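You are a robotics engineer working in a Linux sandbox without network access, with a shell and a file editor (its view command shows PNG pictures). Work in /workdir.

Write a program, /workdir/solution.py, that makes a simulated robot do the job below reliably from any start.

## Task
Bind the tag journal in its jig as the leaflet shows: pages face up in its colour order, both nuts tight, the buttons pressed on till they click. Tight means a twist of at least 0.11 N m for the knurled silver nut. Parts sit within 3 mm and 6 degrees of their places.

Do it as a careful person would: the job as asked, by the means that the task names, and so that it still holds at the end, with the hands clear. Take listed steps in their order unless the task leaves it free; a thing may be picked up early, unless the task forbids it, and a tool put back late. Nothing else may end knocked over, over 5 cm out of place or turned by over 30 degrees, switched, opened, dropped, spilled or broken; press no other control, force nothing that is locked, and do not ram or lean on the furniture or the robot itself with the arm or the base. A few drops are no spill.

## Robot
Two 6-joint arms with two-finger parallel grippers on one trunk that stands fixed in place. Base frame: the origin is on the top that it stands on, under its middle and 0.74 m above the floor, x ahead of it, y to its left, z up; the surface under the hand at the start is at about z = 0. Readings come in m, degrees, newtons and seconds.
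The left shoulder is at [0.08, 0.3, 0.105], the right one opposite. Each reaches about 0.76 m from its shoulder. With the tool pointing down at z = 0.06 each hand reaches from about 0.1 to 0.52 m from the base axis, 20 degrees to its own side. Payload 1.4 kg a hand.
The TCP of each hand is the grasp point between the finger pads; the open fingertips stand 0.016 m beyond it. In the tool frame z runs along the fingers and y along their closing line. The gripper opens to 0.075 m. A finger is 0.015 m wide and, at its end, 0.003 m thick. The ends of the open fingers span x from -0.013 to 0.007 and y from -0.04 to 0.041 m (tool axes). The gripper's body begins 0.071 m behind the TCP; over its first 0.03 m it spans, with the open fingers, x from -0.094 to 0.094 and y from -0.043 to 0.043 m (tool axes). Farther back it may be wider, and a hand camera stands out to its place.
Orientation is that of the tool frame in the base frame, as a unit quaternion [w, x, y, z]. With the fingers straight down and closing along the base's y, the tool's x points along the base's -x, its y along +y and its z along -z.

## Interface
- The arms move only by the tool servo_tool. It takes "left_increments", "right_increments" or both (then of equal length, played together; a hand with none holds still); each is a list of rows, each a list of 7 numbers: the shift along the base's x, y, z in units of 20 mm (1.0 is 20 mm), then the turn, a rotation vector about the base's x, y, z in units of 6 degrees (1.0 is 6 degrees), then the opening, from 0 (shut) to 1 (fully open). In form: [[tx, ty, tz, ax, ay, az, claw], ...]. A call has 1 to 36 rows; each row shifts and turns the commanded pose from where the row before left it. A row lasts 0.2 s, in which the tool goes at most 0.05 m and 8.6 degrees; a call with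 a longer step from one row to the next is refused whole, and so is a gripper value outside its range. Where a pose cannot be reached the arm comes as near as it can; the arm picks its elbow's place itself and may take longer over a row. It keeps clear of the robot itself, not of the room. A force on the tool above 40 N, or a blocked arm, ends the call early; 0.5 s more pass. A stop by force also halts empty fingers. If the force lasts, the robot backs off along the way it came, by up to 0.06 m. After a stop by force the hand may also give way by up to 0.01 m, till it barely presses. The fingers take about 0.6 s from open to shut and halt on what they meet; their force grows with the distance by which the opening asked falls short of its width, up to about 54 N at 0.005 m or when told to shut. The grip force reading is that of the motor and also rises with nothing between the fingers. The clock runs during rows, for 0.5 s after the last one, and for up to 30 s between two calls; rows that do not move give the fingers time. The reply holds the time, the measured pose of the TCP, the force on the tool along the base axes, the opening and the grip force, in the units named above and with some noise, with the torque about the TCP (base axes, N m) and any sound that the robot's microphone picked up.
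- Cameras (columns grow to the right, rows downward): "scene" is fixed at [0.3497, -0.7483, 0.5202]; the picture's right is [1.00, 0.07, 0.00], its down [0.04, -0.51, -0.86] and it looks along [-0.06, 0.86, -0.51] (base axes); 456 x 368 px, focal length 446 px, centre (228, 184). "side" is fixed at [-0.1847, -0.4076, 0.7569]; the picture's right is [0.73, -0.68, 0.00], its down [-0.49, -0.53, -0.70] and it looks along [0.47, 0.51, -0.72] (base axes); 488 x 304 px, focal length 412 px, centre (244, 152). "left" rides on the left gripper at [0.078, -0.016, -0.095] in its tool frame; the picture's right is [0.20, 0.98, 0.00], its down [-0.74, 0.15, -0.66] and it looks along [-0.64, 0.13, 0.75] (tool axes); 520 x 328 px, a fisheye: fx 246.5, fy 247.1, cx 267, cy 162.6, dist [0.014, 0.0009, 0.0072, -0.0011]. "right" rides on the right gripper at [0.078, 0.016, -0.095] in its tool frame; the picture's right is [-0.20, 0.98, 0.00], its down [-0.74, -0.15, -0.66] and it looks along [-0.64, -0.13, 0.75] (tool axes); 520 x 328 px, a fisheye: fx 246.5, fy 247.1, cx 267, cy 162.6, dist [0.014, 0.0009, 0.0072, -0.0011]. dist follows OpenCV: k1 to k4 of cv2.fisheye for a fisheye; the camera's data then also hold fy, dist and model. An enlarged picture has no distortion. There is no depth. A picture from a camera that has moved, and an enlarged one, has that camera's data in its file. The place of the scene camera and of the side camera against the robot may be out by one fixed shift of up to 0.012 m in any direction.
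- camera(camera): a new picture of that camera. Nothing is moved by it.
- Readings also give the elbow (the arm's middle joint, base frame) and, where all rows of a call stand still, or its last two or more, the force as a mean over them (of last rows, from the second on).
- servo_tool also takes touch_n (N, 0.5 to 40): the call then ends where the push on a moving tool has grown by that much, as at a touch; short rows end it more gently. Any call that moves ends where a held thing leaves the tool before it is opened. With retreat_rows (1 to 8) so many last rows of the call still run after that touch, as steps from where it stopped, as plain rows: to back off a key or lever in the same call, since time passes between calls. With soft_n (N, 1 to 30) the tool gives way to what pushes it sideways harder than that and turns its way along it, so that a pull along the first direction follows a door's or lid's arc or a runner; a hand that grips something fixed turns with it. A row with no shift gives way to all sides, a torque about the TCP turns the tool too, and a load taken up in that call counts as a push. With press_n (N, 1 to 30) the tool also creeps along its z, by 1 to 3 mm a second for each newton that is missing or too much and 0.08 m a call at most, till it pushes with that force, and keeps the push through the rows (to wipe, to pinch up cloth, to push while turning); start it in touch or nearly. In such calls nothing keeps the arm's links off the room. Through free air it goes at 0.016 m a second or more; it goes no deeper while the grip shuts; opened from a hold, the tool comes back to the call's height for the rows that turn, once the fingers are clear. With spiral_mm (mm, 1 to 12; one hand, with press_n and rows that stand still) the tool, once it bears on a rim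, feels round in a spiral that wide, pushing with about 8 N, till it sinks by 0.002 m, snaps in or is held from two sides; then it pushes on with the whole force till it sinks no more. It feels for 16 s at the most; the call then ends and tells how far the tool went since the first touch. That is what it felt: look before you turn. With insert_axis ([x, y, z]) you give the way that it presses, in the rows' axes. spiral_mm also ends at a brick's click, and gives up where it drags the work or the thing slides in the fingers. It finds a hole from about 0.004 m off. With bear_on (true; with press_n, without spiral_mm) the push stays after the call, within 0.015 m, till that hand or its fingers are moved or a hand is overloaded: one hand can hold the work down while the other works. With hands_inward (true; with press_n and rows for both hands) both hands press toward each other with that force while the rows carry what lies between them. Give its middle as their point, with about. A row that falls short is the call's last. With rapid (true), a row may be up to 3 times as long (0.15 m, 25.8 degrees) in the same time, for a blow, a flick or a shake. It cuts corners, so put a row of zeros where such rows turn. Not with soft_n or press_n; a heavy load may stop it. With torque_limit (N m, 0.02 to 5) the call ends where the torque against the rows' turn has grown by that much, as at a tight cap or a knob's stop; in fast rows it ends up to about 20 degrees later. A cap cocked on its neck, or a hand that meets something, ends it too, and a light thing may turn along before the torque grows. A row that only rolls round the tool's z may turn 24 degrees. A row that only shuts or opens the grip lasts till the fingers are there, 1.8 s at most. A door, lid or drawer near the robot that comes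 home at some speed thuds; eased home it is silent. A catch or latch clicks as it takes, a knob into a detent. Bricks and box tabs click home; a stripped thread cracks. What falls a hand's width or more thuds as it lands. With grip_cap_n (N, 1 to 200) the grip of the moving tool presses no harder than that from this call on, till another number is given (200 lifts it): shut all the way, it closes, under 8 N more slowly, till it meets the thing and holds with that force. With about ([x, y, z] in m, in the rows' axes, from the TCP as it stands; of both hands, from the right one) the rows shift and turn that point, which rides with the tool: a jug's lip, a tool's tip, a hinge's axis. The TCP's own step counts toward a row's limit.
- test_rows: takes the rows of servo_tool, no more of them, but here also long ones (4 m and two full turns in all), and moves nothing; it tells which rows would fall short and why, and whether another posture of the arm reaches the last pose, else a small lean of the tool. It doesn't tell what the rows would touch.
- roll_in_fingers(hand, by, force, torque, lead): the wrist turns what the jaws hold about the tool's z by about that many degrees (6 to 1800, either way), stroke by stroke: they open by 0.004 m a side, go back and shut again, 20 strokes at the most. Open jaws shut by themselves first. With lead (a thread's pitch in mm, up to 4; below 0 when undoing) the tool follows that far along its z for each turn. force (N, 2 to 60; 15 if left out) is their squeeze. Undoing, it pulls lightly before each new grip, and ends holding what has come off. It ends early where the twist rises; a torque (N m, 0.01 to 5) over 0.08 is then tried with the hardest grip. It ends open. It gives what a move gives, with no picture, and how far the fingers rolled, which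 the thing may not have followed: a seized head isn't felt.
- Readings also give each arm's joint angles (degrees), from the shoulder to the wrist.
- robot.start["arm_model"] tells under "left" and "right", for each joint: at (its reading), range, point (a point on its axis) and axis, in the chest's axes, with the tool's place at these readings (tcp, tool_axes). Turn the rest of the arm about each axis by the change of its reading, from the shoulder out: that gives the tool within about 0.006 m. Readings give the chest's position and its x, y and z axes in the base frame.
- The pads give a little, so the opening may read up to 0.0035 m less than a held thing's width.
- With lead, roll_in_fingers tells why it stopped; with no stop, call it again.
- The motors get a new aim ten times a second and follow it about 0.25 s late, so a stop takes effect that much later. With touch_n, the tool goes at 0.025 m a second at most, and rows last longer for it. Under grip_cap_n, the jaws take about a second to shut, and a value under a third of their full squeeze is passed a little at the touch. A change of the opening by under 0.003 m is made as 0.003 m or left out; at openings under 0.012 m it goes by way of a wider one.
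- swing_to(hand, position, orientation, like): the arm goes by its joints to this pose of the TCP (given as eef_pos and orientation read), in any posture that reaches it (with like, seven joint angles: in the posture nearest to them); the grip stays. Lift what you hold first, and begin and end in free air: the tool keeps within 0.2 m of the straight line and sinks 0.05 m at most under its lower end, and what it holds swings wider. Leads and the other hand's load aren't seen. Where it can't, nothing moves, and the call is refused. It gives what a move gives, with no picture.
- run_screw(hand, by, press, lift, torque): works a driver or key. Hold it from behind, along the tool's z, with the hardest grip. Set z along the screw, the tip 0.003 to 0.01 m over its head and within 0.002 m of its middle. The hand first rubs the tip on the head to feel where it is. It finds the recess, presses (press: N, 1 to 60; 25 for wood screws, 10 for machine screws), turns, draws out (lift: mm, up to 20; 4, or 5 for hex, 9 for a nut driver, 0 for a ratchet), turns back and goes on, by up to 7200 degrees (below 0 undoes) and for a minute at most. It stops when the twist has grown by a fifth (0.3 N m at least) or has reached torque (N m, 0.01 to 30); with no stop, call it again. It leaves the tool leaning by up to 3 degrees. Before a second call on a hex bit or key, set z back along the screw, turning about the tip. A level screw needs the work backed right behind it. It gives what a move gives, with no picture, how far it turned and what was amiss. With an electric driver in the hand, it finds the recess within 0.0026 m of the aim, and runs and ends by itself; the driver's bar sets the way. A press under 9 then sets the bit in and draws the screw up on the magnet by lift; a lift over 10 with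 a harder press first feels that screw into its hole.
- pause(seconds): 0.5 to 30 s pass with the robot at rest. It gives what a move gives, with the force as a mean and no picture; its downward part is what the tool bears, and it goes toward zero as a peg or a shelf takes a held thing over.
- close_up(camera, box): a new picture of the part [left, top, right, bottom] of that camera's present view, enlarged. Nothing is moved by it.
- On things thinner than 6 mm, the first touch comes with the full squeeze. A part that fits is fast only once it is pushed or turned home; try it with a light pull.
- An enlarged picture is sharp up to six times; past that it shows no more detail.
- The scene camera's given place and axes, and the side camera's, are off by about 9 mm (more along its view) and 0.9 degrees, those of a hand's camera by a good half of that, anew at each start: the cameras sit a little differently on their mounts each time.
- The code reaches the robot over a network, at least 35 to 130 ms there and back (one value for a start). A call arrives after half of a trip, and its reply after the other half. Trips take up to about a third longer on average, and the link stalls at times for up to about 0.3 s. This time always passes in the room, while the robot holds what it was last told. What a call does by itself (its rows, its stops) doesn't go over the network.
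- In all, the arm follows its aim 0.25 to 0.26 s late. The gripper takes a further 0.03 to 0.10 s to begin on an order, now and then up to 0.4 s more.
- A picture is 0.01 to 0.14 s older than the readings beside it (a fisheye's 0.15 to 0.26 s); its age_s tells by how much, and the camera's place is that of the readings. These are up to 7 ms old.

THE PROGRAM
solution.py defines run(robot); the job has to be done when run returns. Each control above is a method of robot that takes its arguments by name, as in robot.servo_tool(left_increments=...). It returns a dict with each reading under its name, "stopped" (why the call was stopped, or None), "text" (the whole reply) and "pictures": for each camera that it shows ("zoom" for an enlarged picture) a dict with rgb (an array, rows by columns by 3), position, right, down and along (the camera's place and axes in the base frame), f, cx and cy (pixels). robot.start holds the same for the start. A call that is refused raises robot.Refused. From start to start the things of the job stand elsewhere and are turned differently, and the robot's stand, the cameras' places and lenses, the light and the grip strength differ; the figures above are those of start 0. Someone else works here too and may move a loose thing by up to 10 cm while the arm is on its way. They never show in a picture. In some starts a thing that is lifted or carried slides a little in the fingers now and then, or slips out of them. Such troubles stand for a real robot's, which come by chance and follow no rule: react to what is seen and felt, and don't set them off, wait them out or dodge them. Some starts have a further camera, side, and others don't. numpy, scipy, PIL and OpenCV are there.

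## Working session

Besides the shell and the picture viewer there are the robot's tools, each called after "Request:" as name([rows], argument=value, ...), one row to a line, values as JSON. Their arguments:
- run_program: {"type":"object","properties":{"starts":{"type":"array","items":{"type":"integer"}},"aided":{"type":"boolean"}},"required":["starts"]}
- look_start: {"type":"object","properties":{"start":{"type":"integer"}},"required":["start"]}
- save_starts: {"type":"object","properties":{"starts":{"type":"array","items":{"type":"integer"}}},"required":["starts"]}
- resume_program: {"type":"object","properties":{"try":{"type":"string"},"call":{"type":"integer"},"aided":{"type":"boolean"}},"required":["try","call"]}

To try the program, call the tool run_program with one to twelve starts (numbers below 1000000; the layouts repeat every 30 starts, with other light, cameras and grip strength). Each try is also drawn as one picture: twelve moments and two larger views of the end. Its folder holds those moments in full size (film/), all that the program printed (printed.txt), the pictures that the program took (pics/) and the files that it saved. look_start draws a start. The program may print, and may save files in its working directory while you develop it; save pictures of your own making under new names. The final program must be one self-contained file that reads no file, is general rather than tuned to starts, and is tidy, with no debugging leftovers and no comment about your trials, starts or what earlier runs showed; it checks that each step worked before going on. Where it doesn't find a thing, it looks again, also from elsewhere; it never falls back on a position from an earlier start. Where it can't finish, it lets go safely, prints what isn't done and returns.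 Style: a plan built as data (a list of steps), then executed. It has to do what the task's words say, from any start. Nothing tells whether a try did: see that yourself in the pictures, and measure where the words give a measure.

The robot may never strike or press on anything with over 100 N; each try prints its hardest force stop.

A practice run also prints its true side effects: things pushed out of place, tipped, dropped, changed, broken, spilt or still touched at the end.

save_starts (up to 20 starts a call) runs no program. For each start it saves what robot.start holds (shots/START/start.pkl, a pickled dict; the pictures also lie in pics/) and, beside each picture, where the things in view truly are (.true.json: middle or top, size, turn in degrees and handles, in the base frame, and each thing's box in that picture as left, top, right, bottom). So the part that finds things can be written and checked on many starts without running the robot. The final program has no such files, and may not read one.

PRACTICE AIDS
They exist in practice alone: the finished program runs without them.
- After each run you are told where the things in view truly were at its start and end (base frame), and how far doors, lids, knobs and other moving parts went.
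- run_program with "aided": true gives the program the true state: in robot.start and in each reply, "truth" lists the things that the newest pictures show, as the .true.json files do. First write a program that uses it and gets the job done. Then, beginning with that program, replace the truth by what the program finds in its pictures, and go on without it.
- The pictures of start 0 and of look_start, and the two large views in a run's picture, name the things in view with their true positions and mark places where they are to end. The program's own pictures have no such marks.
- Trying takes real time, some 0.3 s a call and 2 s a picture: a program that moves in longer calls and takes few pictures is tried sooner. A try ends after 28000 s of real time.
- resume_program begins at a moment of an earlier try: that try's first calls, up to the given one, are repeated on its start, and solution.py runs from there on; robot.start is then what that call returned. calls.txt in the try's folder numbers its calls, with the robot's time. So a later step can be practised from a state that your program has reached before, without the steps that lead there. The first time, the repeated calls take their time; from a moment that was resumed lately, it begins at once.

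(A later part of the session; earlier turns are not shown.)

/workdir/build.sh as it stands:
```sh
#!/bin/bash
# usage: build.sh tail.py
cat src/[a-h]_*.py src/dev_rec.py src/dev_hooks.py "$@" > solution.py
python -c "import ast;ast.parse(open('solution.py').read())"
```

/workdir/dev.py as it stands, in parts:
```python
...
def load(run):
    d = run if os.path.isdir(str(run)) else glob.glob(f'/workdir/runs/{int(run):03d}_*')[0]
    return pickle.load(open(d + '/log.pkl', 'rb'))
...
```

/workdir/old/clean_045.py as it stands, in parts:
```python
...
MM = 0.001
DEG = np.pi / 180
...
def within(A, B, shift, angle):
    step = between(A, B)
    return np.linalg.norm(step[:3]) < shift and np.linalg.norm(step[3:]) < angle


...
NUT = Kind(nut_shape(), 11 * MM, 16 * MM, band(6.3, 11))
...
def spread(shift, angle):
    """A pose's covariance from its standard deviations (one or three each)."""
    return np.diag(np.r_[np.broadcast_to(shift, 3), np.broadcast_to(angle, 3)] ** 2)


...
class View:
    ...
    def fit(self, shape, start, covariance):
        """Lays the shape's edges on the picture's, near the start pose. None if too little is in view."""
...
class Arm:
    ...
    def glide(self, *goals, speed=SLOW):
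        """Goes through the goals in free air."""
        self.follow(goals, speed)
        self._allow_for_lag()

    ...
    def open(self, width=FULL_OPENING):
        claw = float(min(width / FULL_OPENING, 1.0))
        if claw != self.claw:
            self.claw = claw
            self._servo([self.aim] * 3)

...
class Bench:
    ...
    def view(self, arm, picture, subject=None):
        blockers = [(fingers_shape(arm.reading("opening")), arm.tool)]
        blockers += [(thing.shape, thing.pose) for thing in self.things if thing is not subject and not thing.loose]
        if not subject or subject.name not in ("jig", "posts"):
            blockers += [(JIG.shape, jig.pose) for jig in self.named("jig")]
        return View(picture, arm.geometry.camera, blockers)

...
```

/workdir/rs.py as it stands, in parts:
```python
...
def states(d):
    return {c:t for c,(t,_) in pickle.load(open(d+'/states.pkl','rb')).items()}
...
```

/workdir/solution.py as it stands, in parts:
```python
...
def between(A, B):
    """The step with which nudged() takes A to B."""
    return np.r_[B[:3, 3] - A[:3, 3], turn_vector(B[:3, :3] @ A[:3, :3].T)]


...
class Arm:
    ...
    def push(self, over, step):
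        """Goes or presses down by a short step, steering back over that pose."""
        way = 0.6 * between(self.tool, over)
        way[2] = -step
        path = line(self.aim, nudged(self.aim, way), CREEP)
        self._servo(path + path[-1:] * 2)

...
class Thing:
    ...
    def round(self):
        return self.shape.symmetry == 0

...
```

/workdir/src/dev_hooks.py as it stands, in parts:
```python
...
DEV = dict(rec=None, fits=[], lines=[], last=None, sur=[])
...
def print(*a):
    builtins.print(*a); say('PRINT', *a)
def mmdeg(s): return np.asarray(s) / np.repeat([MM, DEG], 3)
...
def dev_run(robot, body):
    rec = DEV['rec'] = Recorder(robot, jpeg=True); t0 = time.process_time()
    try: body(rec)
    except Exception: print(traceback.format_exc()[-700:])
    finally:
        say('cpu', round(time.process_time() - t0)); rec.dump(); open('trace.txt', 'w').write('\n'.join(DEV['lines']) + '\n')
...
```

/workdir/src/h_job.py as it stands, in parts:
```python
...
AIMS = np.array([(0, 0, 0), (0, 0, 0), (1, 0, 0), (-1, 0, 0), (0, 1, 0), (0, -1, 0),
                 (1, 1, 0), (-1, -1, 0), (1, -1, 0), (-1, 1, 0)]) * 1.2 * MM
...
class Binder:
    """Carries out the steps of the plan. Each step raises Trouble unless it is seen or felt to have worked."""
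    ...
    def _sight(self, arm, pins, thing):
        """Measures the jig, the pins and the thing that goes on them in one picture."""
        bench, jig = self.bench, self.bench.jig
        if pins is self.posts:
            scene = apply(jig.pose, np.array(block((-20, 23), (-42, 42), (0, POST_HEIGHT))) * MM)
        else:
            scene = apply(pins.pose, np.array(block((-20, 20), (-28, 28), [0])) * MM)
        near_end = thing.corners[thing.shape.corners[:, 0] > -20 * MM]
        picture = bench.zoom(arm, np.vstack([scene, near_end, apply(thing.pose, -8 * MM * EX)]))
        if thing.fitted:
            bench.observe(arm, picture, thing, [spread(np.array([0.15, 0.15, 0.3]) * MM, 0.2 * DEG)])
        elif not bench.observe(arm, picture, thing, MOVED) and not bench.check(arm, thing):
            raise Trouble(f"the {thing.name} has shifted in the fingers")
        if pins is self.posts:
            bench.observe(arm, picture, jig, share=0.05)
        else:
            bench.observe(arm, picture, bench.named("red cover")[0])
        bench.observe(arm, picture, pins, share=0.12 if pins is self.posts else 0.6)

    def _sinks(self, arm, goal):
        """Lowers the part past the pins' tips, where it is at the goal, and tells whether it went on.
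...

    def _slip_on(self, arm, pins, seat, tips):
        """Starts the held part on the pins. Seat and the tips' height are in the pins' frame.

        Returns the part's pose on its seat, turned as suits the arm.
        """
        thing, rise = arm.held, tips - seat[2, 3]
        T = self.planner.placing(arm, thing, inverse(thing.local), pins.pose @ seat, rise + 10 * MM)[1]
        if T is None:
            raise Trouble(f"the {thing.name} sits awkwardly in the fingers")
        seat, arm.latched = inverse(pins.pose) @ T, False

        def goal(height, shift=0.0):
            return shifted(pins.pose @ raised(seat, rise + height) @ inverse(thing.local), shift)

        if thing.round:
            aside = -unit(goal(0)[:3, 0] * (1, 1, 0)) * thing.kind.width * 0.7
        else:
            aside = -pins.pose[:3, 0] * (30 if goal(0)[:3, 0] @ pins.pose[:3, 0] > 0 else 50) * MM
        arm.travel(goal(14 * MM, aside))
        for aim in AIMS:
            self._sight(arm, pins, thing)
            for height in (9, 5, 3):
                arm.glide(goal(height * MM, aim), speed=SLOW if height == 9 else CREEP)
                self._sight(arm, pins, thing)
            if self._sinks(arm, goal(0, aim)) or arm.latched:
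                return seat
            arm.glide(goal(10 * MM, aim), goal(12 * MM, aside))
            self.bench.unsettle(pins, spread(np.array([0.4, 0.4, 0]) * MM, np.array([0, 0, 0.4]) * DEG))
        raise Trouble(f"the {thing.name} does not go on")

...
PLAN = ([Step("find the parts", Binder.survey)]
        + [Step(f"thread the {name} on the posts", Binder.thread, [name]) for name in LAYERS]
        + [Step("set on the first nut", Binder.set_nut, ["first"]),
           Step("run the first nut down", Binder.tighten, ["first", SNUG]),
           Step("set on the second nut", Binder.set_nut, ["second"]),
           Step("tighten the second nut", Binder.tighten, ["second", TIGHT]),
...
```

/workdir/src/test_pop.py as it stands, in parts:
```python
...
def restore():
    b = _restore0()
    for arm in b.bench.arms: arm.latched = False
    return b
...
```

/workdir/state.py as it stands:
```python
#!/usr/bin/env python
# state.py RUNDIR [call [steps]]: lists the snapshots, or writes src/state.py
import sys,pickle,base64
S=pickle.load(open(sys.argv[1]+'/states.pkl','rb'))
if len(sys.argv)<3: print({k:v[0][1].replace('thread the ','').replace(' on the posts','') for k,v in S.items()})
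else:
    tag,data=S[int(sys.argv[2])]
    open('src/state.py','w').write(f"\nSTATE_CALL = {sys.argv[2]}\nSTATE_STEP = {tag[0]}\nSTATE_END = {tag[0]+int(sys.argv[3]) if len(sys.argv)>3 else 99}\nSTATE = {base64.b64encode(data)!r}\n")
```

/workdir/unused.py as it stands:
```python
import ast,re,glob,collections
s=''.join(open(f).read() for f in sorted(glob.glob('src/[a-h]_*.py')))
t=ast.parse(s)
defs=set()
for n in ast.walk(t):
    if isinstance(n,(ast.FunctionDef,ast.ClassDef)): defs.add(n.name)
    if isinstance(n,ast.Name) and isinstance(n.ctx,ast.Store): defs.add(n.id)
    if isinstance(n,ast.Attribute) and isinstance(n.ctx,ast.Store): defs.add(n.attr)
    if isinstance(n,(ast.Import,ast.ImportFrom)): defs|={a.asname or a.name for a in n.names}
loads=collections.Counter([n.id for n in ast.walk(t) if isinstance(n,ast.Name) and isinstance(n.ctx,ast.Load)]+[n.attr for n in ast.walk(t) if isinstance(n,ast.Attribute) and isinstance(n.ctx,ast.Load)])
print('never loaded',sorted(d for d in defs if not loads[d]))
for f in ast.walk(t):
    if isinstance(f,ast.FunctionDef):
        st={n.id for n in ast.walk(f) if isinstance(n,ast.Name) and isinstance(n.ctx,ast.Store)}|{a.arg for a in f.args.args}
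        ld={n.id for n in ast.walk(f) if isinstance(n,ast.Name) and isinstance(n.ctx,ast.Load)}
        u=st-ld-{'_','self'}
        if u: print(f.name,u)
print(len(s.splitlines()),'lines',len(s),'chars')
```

View /workdir/pics/m.png

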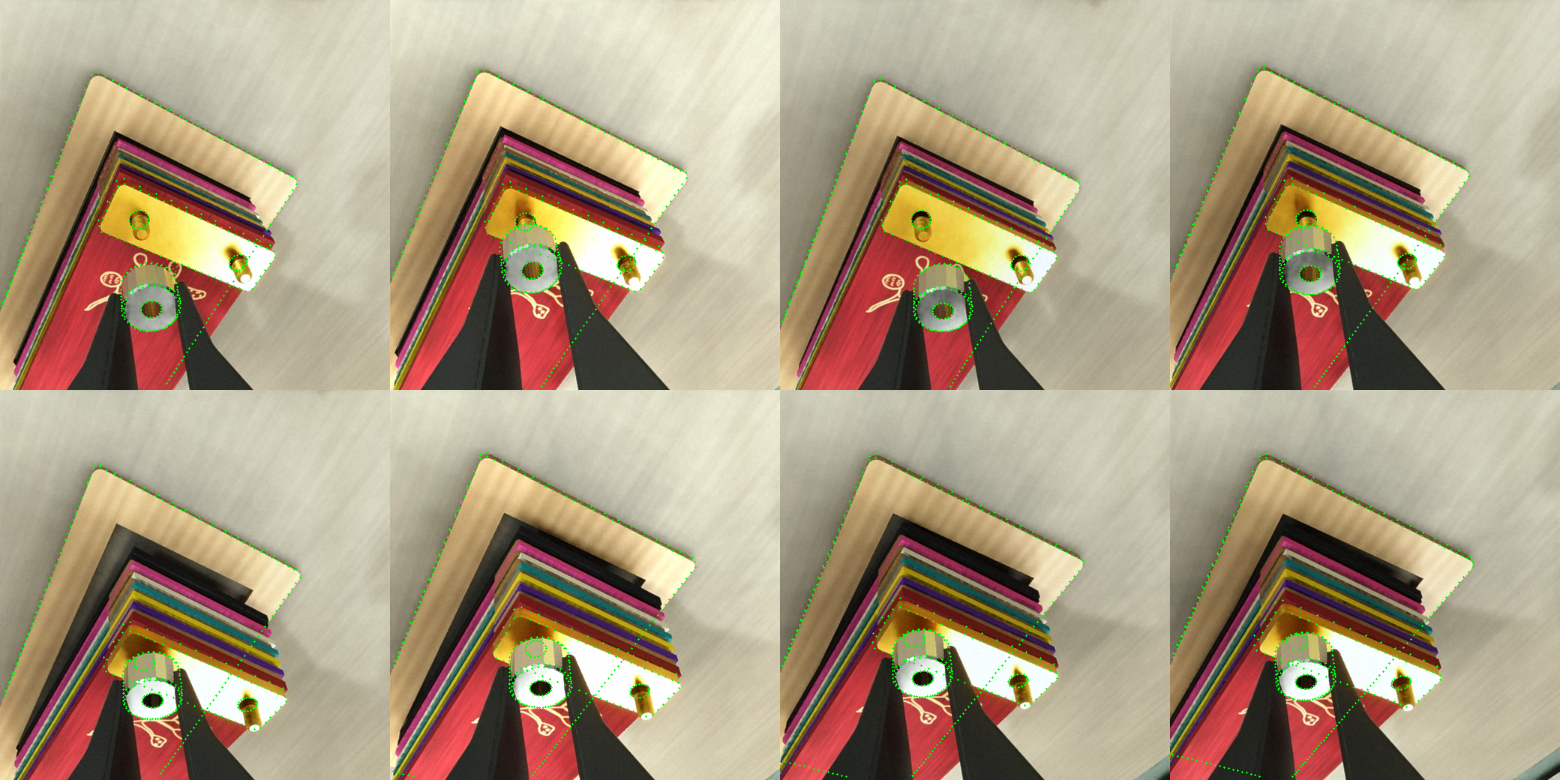

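```bash
cd /workdir && cp -r src old/src_045 2>/dev/null; cat > e10.py <<'E'
p='src/h_job.py'; s=open(p).read()
def once(a,b):
    global s
    assert s.count(a)==1,a
    s=s.replace(a,b)
once('''the thing that goes on them in one picture."""''','''the thing that goes on them in one picture, and returns that."""''')
once('''share=0.12 if pins is self.posts else 0.6)
''','''share=0.12 if pins is self.posts else 0.6)
        return picture
''')
once('''    def _slip_on(self, arm''','''    def _has_caught(self, arm, seat):
        """Whether the held nut is seen on its seat. Once it has taken the thread, lifting it would lift the journal."""
        nut = arm.held
        arm.glide(arm.tool)
        picture = self._sight(arm, self.posts, nut)
        place = self.posts.pose @ seat
        sighting = self.bench.view(arm, picture, nut).fit(nut.shape, place, spread(1.5 * MM, 4 * DEG))
        return bool(sighting) and sighting.quality > 0.72 and within(sighting.pose, place, 2.5 * MM, 12 * DEG)

    def _slip_on(self, arm''')
once('''or arm.latched:
                return seat''','''or arm.latched or thing.kind is NUT and self._has_caught(arm, seat):
                return seat''')
open(p,'w').write(s)
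E
python e10.py; grep -n "^def within" -A5 src/[a-d]*.py; awk 'length>120' src/h_job.py | cut -c1-130; awk 'length>120' old/clean_045.py | wc -l
for d in runs/046_start*; do python - $d <<'E'
import sys,pickle
S=pickle.load(open(sys.argv[1]+'/states.pkl','rb')); print(sys.argv[1][5:],[k for k,v in S.items() if 'brass' in v[0][1]],end='; ')
E
done; ./tr.py 46 -g 'WAY nut' -w 120 | cut -c1-110 | head -40
```

```text
src/a_core.py:84:def within(A, B, shift, angle):
src/a_core.py-85-    step = between(A, B)
src/a_core.py-86-    return np.linalg.norm(step[:3]) < shift and np.linalg.norm(step[3:]) < angle
src/a_core.py-87-
src/a_core.py-88-
src/a_core.py-89-def righting(axis):
0
046_start280 [533]; 046_start281 [501]; 046_start282 [528]; 046_start283 [567]; 046_start284 [488]; 046_start285 [544]; 046_start286 [532]; 046_start287 [538]; 046_start291 [510]; 046_start301 [504]; 046_start317 [548]; 046_start321 [519]; == runs/046_start280
[533] WAY nut [263.2 -406.9 15.0] [-0.5 0.2 57.0] right cost 6 z [0.5 -0.2 -57.0] x [0.4 0.9] op 34 
[655] WAY nut [247.1 -457.0 14.6] [-0.0 -0.2 57.0] right cost 7 z [0.0 0.2 -57.0] x [0.2 1.0] op 34 
== runs/046_start281
[502] WAY nut [161.9 -42.0 8.9] [-0.3 -3.4 56.9] right cost 9 z [0.3 3.4 -56.9] x [-0.9 0.3] op 34 
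[622] WAY nut [240.8 -490.8 13.8] [0.4 -1.1 57.0] right cost 8 z [-0.4 1.1 -57.0] x [-0.3 0.9] op 34 
== runs/046_start282
[528] WAY nut [155.0 -166.6 10.7] [-0.7 3.0 56.9] right cost 14 z [0.7 -3.0 -56.9] x [-1.0 -0.2] op 34 
[533] WAY nut [151.2 -162.7 5.4] [-0.0 0.0 57.0] right cost 10 z [0.0 -0.0 -57.0] x [0.3 -1.0] op 34 
[653] WAY nut [262.4 -187.4 14.2] [-0.4 1.4 57.0] right cost 15 z [0.4 -1.4 -57.0] x [0.3 -1.0] op 34 
== runs/046_start283
[568] WAY nut [158.4 106.7 7.6] [-1.7 -2.0 56.9] left cost 8 z [1.7 2.0 -56.9] x [-0.9 0.4] op 34 
[692] WAY nut [280.7 -315.4 15.9] [2.1 0.2 57.0] right cost 24 z [-0.1 4.3 -56.8] x [0.4 0.9] op 34 
== runs/046_start284
[489] WAY nut [117.2 -125.0 11.2] [-3.7 1.7 56.9] left cost 10 z [3.7 -1.7 -56.9] x [1.0 0.1] op 34 
[494] WAY nut [113.4 -123.2 5.6] [-0.0 0.0 57.0] left cost 7 z [0.0 -0.0 -57.0] x [1.0 -0.0] op 34 
[615] WAY nut [266.6 -242.9 15.3] [-0.4 2.2 57.0] right cost 4 z [0.0 0.0 -57.0] x [-0.2 1.0] op 34 ('REST', a
[636] WAY nut [268.5 -31.0 14.5] [0.0 -0.0 57.0] left cost 7 z [-0.0 0.0 -57.0] x [0.9 0.4] op 34 
== runs/046_start285
[545] WAY nut [201.6 -137.8 12.8] [-0.0 1.0 57.0] left cost 12 z [0.0 -1.0 -57.0] x [1.0 0.0] op 34 
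[670] WAY nut [291.5 -334.7 15.4] [0.0 1.5 57.0] right cost 28 z [1.3 3.3 -56.9] x [0.3 1.0] op 34 
== runs/046_start286
[536] WAY nut [168.6 -356.0 8.4] [-36.0 -6.4 43.7] right cost 84 z [7.2 3.4 -56.4] x [-0.9 -0.4] op 35 ('REST'
[556] WAY nut [270.7 -1.8 14.6] [0.0 -0.0 57.0] right cost 5 z [-0.0 0.0 -57.0] x [0.9 -0.5] op 34 
[676] WAY nut [172.7 -584.1 4.6] [0.7 -1.5 57.0] right cost 24 z [-0.7 1.5 -57.0] x [1.0 -0.1] op 34 
== runs/046_start287
[540] WAY nut [21.8 -101.1 8.3] [0.6 3.5 56.9] left cost 10 z [-0.6 -3.5 -56.9] x [-0.8 0.6] op 34 
[665] WAY nut [199.0 -401.9 14.4] [-0.9 0.3 57.0] right cost 13 z [0.9 -0.3 -57.0] x [-0.7 0.7] op 34 
== runs/046_start291
[510] WAY nut [131.1 -84.7 12.9] [-0.7 -0.6 57.0] left cost 7 z [0.7 0.6 -57.0] x [-0.9 -0.4] op 34 
[633] WAY nut [208.6 -256.6 13.8] [-1.5 0.8 57.0] right cost 22 z [1.5 -0.8 -57.0] x [-0.3 1.0] op 34 
== runs/046_start301
[504] WAY nut [171.9 -559.7 9.2] [56.8 -3.7 2.2] right cost 104 z [30.1 -2.0 -48.3] x [0.8 -0.1] op 34 ('REST'
[525] WAY nut [290.8 -1.1 14.6] [0.0 0.0 57.0] right cost 5 z [-0.0 -0.0 -57.0] x [0.9 -0.5] op 34 
[649] WAY nut [247.9 -574.9 14.3] [0.1 -0.8 57.0] right cost 6 z [-0.1 0.8 -57.0] x [-1.0 -0.1] op 34 
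== runs/046_start317
[550] WAY nut [21.1 -99.6 6.5] [0.8 -0.2 57.0] left cost 8 z [-0.8 0.2 -57.0] x [1.0 0.0] op 34 
[673] WAY nut [200.8 -401.9 14.8] [-1.7 0.7 57.0] right cost 13 z [1.7 -0.7 -57.0] x [0.1 1.0] op 34 
== runs/046_start321
[520] WAY nut [132.2 -82.4 14.5] [-0.4 -0.4 57.0] left cost 7 z [0.4 0.4 -57.0] x [1.0 0.0] op 34 
```

```bash
cd /workdir && python - <<'E'
p='src/h_job.py'; s=open(p).read()
a='''        """Whether the held nut is seen on its seat. Once it has taken the thread, lifting it would lift the journal."""'''
b='''        """Whether the held nut is seen on its seat, where it may have taken the thread and must not be lifted."""'''
assert a in s; s=s.replace(a,b); open(p,'w').write(s)
E
cat > src/test_catch.py <<'E'

# dev: forced misses and forced "does not sink" for the nuts
_sinks0, _caught0 = Binder._sinks, Binder._has_caught
N = dict(k=0)
def _sinks1(self, arm, goal):
    r = _sinks0(self, arm, goal); N['sank'] = r
    if r:
        idle = 0
        for _ in range(4):
            arm.push(goal, 2.5 * MM)
            if arm.thrust > 10: break
    return False
def _caught1(self, arm, seat):
    r = _caught0(self, arm, seat); s = DEV['fits'][-1]; place = self.posts.pose @ seat
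    T = DEV['rec'].log[-1][2].get('truth', [])
    bar = [t for t in T if 'brass' in t['name']]; nut = sorted([t for t in T if 'nut' in t['name']], key=lambda t: np.linalg.norm(t['centre'] - arm.held.middle))
    print('aim', AIMS[N['k']][:2] / MM, 'sank', N['sank'], 'caught', r, s and round(s.quality, 2), s and mmdeg(between(place, s.pose)), 'belief', between(place, arm.held.pose)[:3] / MM,
          'true z nut/bar', nut and round(nut[0]['centre'][2] / MM), bar and round(bar[0]['centre'][2] / MM))
    N['k'] += 1
    return r and N['k'] >= len(AIMS) - 1
Binder._sinks, Binder._has_caught = _sinks1, _caught1
def _test(robot):
    global AIMS
    b = restore()
    def circle(r, n, phase): return [(r * np.cos(a), r * np.sin(a), 0) for a in phase + np.arange(n) * 2 * np.pi / n]
    for step, aims in ((PLAN[15], circle(3.2, 6, 0) + [(0, 0, 0)] * 3), (PLAN[17], circle(4.6, 4, .5) + circle(2.2, 3, 1) + [(0, 0, 0)] * 2)):
        AIMS, N['k'] = np.array(aims) * MM, 0
        step.action(b, *step.arguments); print(step.title, 'done')
def run(robot): dev_run(robot, _test)
E
python state.py runs/046_start281 501 && ./build.sh src/state.py src/test_catch.py
```

```text
(no output)
```

Request:
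resume_program(try="046_start281", call=501, aided=true)

```text
start 281: the program ran to its end; ended at 1266 s after 263 calls; force stops 0; side effects: none; picture: runs/048_start281/film.png
truly, at the start (base frame, m): black tag page middle [0.243, 0.195, 0.02], turned -90.0 degrees; brown spacer strip middle [0.233, 0.08, 0.019], turned -90.0 degrees; pink tag page middle [0.338, -0.295, 0.02], turned -90.0 degrees; brown spacer strip middle [0.233, 0.024, 0.019], turned -90.0 degrees; cream tag page middle [0.433, 0.045, 0.02], turned -90.0 degrees; brown spacer strip middle [0.233, -0.032, 0.019], turned -90.0 degrees; teal tag page middle [0.338, 0.195, 0.02], turned -90.0 degrees; brown spacer strip middle [0.233, -0.088, 0.019], turned -90.0 degrees; yellow tag page middle [0.338, 0.045, 0.02], turned -90.0 degrees; brown spacer strip middle [0.233, -0.144, 0.019], turned -90.0 degrees; purple tag page middle [0.433, 0.195, 0.02], turned -90.0 degrees; brown spacer strip middle [0.233, -0.2, 0.019], turned -90.0 degrees; red front cover middle [0.433, -0.295, 0.022], turned -90.0 degrees; brass binding bar middle [0.233, -0.28, 0.019], turned -90.0 degrees; knurled silver nut middle [0.168, -0.044, 0.006], turned -25.0 degrees; knurled silver nut middle [0.251, -0.49, 0.015], turned 34.0 degrees
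truly, at the end (base frame, m): black tag page middle [0.352, -0.121, 0.019], turned -85.0 degrees; brown spacer strip middle [0.348, -0.068, 0.019], turned -85.0 degrees; pink tag page middle [0.353, -0.122, 0.024], turned -85.0 degrees; brown spacer strip middle [0.348, -0.068, 0.024], turned -85.0 degrees; cream tag page middle [0.353, -0.121, 0.03], turned -85.0 degrees; brown spacer strip middle [0.348, -0.068, 0.029], turned -87.0 degrees; teal tag page middle [0.351, -0.121, 0.035], turned -86.0 degrees; brown spacer strip middle [0.347, -0.068, 0.035], turned -86.0 degrees; yellow tag page middle [0.351, -0.121, 0.04], turned -86.0 degrees; brown spacer strip middle [0.347, -0.068, 0.04], turned -86.0 degrees; purple tag page middle [0.35, -0.121, 0.046], turned -86.0 degrees; brown spacer strip middle [0.347, -0.068, 0.045], turned -86.0 degrees; red front cover middle [0.35, -0.121, 0.053], turned -86.0 degrees; brass binding bar middle [0.346, -0.068, 0.052], turned -86.0 degrees; knurled silver nut middle [0.328, -0.069, 0.063], turned -56.0 degrees; knurled silver nut middle [0.363, -0.066, 0.065], turned 43.0 degrees
aim [3.2 0.0] sank False caught False 0.68 [ 3.4 -0.7  2.6  1.6  1.9 -0.0] belief [2.9 1.1 5.5] true z nut/bar 68 51
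aim [1.6 2.8] sank False caught False 0.6 [ 2.7 -0.1  1.9  0.7  2.3 -0.0] belief [1.9 2.4 5.7] true z nut/bar 68 51
aim [-1.6  2.8] sank False caught False 0.67 [-0.0 -1.0  1.6 -1.1 -1.1  0.0] belief [-1.5  1.9  5.3] true z nut/bar 68 51
aim [-3.2  0.0] sank False caught False 0.61 [-1.8 -1.7  1.0  4.0 -1.0  0.0] belief [-3.5  0.5  5.5] true z nut/bar 68 51
aim [-1.6 -2.8] sank False caught False 0.67 [-1.1 -4.2  2.5  3.3  0.2  0.0] belief [-2.1 -2.6  5.7] true z nut/bar 68 51
aim [ 1.6 -2.8] sank False caught False 0.31 [ 1.3 -0.9  1.1 -0.4  0.6 -0.0] belief [ 0.9 -2.9  5.7] true z nut/bar 68 51
aim [0.0 0.0] sank True caught True 0.9 [-0.5  0.8 -0.1  0.6  0.2 -0.0] belief [-0.8  1.4  0.8] true z nut/bar 63 51
aim [0.0 0.0] sank True caught True 0.94 [-1.1  1.3 -0.3 -0.4 -1.2  0.0] belief [-1.6  2.4  0.8] true z nut/bar 63 53
set on the first nut done
aim [4.0 2.2] sank False caught False 0.53 [ 3.4 -1.6  2.1 -0.5  5.2 -0.0] belief [3.9 2.9 7.7] true z nut/bar 71 52
aim [-2.2  4.0] sank False caught False 0.7 [-1.5 -0.9  1.2 -2.6 -2.7  0.0] belief [-3.3  4.5  7.6] true z nut/bar 71 52
aim [-4.0 -2.2] sank False caught False 0.71 [-3.2 -3.0  2.5  2.2 -2.9  0.0] belief [-4.3 -1.6  5.0] true z nut/bar 68 51
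aim [ 2.2 -4.0] sank False caught False 0.36 [ 0.9  2.8 -1.8 -3.6  2.3  0.0] belief [ 2.0 -3.7  5.0] true z nut/bar 68 51
aim [1.2 1.9] sank True caught True 0.96 [ 0.4  1.6 -0.7  1.7  1.3 -0.0] belief [ 0.5  1.7 -0.7] true z nut/bar 62 51
aim [-2.2  0.1] sank False caught False 0.92 [-2.3 -1.1  2.1  2.1 -0.7 -0.0] belief [-2.6 -0.2  3.4] true z nut/bar 66 54
aim [ 1.0 -2.0] sank False caught False 0.98 [ 0.6 -2.2  2.7  2.0  0.0  0.0] belief [ 0.6 -2.1  3.0] true z nut/bar 66 54
aim [0.0 0.0] sank False caught True 0.88 [ 0.7 -0.4  2.1  1.1  1.0 -0.0] belief [0.8 0.5 3.2] true z nut/bar 66 54
set on the second nut done
```

```bash
cd /workdir && python - <<'E'
p='src/h_job.py'; s=open(p).read()
a='sighting.quality > 0.72 and within(sighting.pose, place, 2.5 * MM, 12 * DEG)'
assert s.count(a)==1; s=s.replace(a,'sighting.quality > 0.8 and within(sighting.pose, place, 3 * MM, 12 * DEG)'); open(p,'w').write(s)
E
cat src/[a-h]_*.py > solution.py && cp solution.py old/clean_049.py && diff old/clean_045.py solution.py; python -c "import ast;ast.parse(open('solution.py').read())"; python unused.py 2>&1 | tail -5; awk 'length>120' solution.py | wc -l; ls runs | sed 's/.*start//' | sort -n | uniq | awk '$1>=360 && $1<1000' | tr '\n' ' '
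```

```text
1851c1851
<         """Measures the jig, the pins and the thing that goes on them in one picture."""
---
>         """Measures the jig, the pins and the thing that goes on them in one picture, and returns that."""
1867a1868
>         return picture
1882a1884,1892
>     def _has_caught(self, arm, seat):
>         """Whether the held nut is seen on its seat, where it may have taken the thread and must not be lifted."""
>         nut = arm.held
>         arm.glide(arm.tool)
>         picture = self._sight(arm, self.posts, nut)
>         place = self.posts.pose @ seat
>         sighting = self.bench.view(arm, picture, nut).fit(nut.shape, place, spread(1.5 * MM, 4 * DEG))
>         return bool(sighting) and sighting.quality > 0.8 and within(sighting.pose, place, 3 * MM, 12 * DEG)
> 
1907c1917
<             if self._sinks(arm, goal(0, aim)) or arm.latched:
---
>             if self._sinks(arm, goal(0, aim)) or arm.latched or thing.kind is NUT and self._has_caught(arm, seat):
never loaded ['_', '__init__']
2120 lines 104462 chars
0
```

```bash
cd /workdir && cmp solution.py old/clean_049.py && echo "clean_049 in place"
```

```text
clean_049 in place
```

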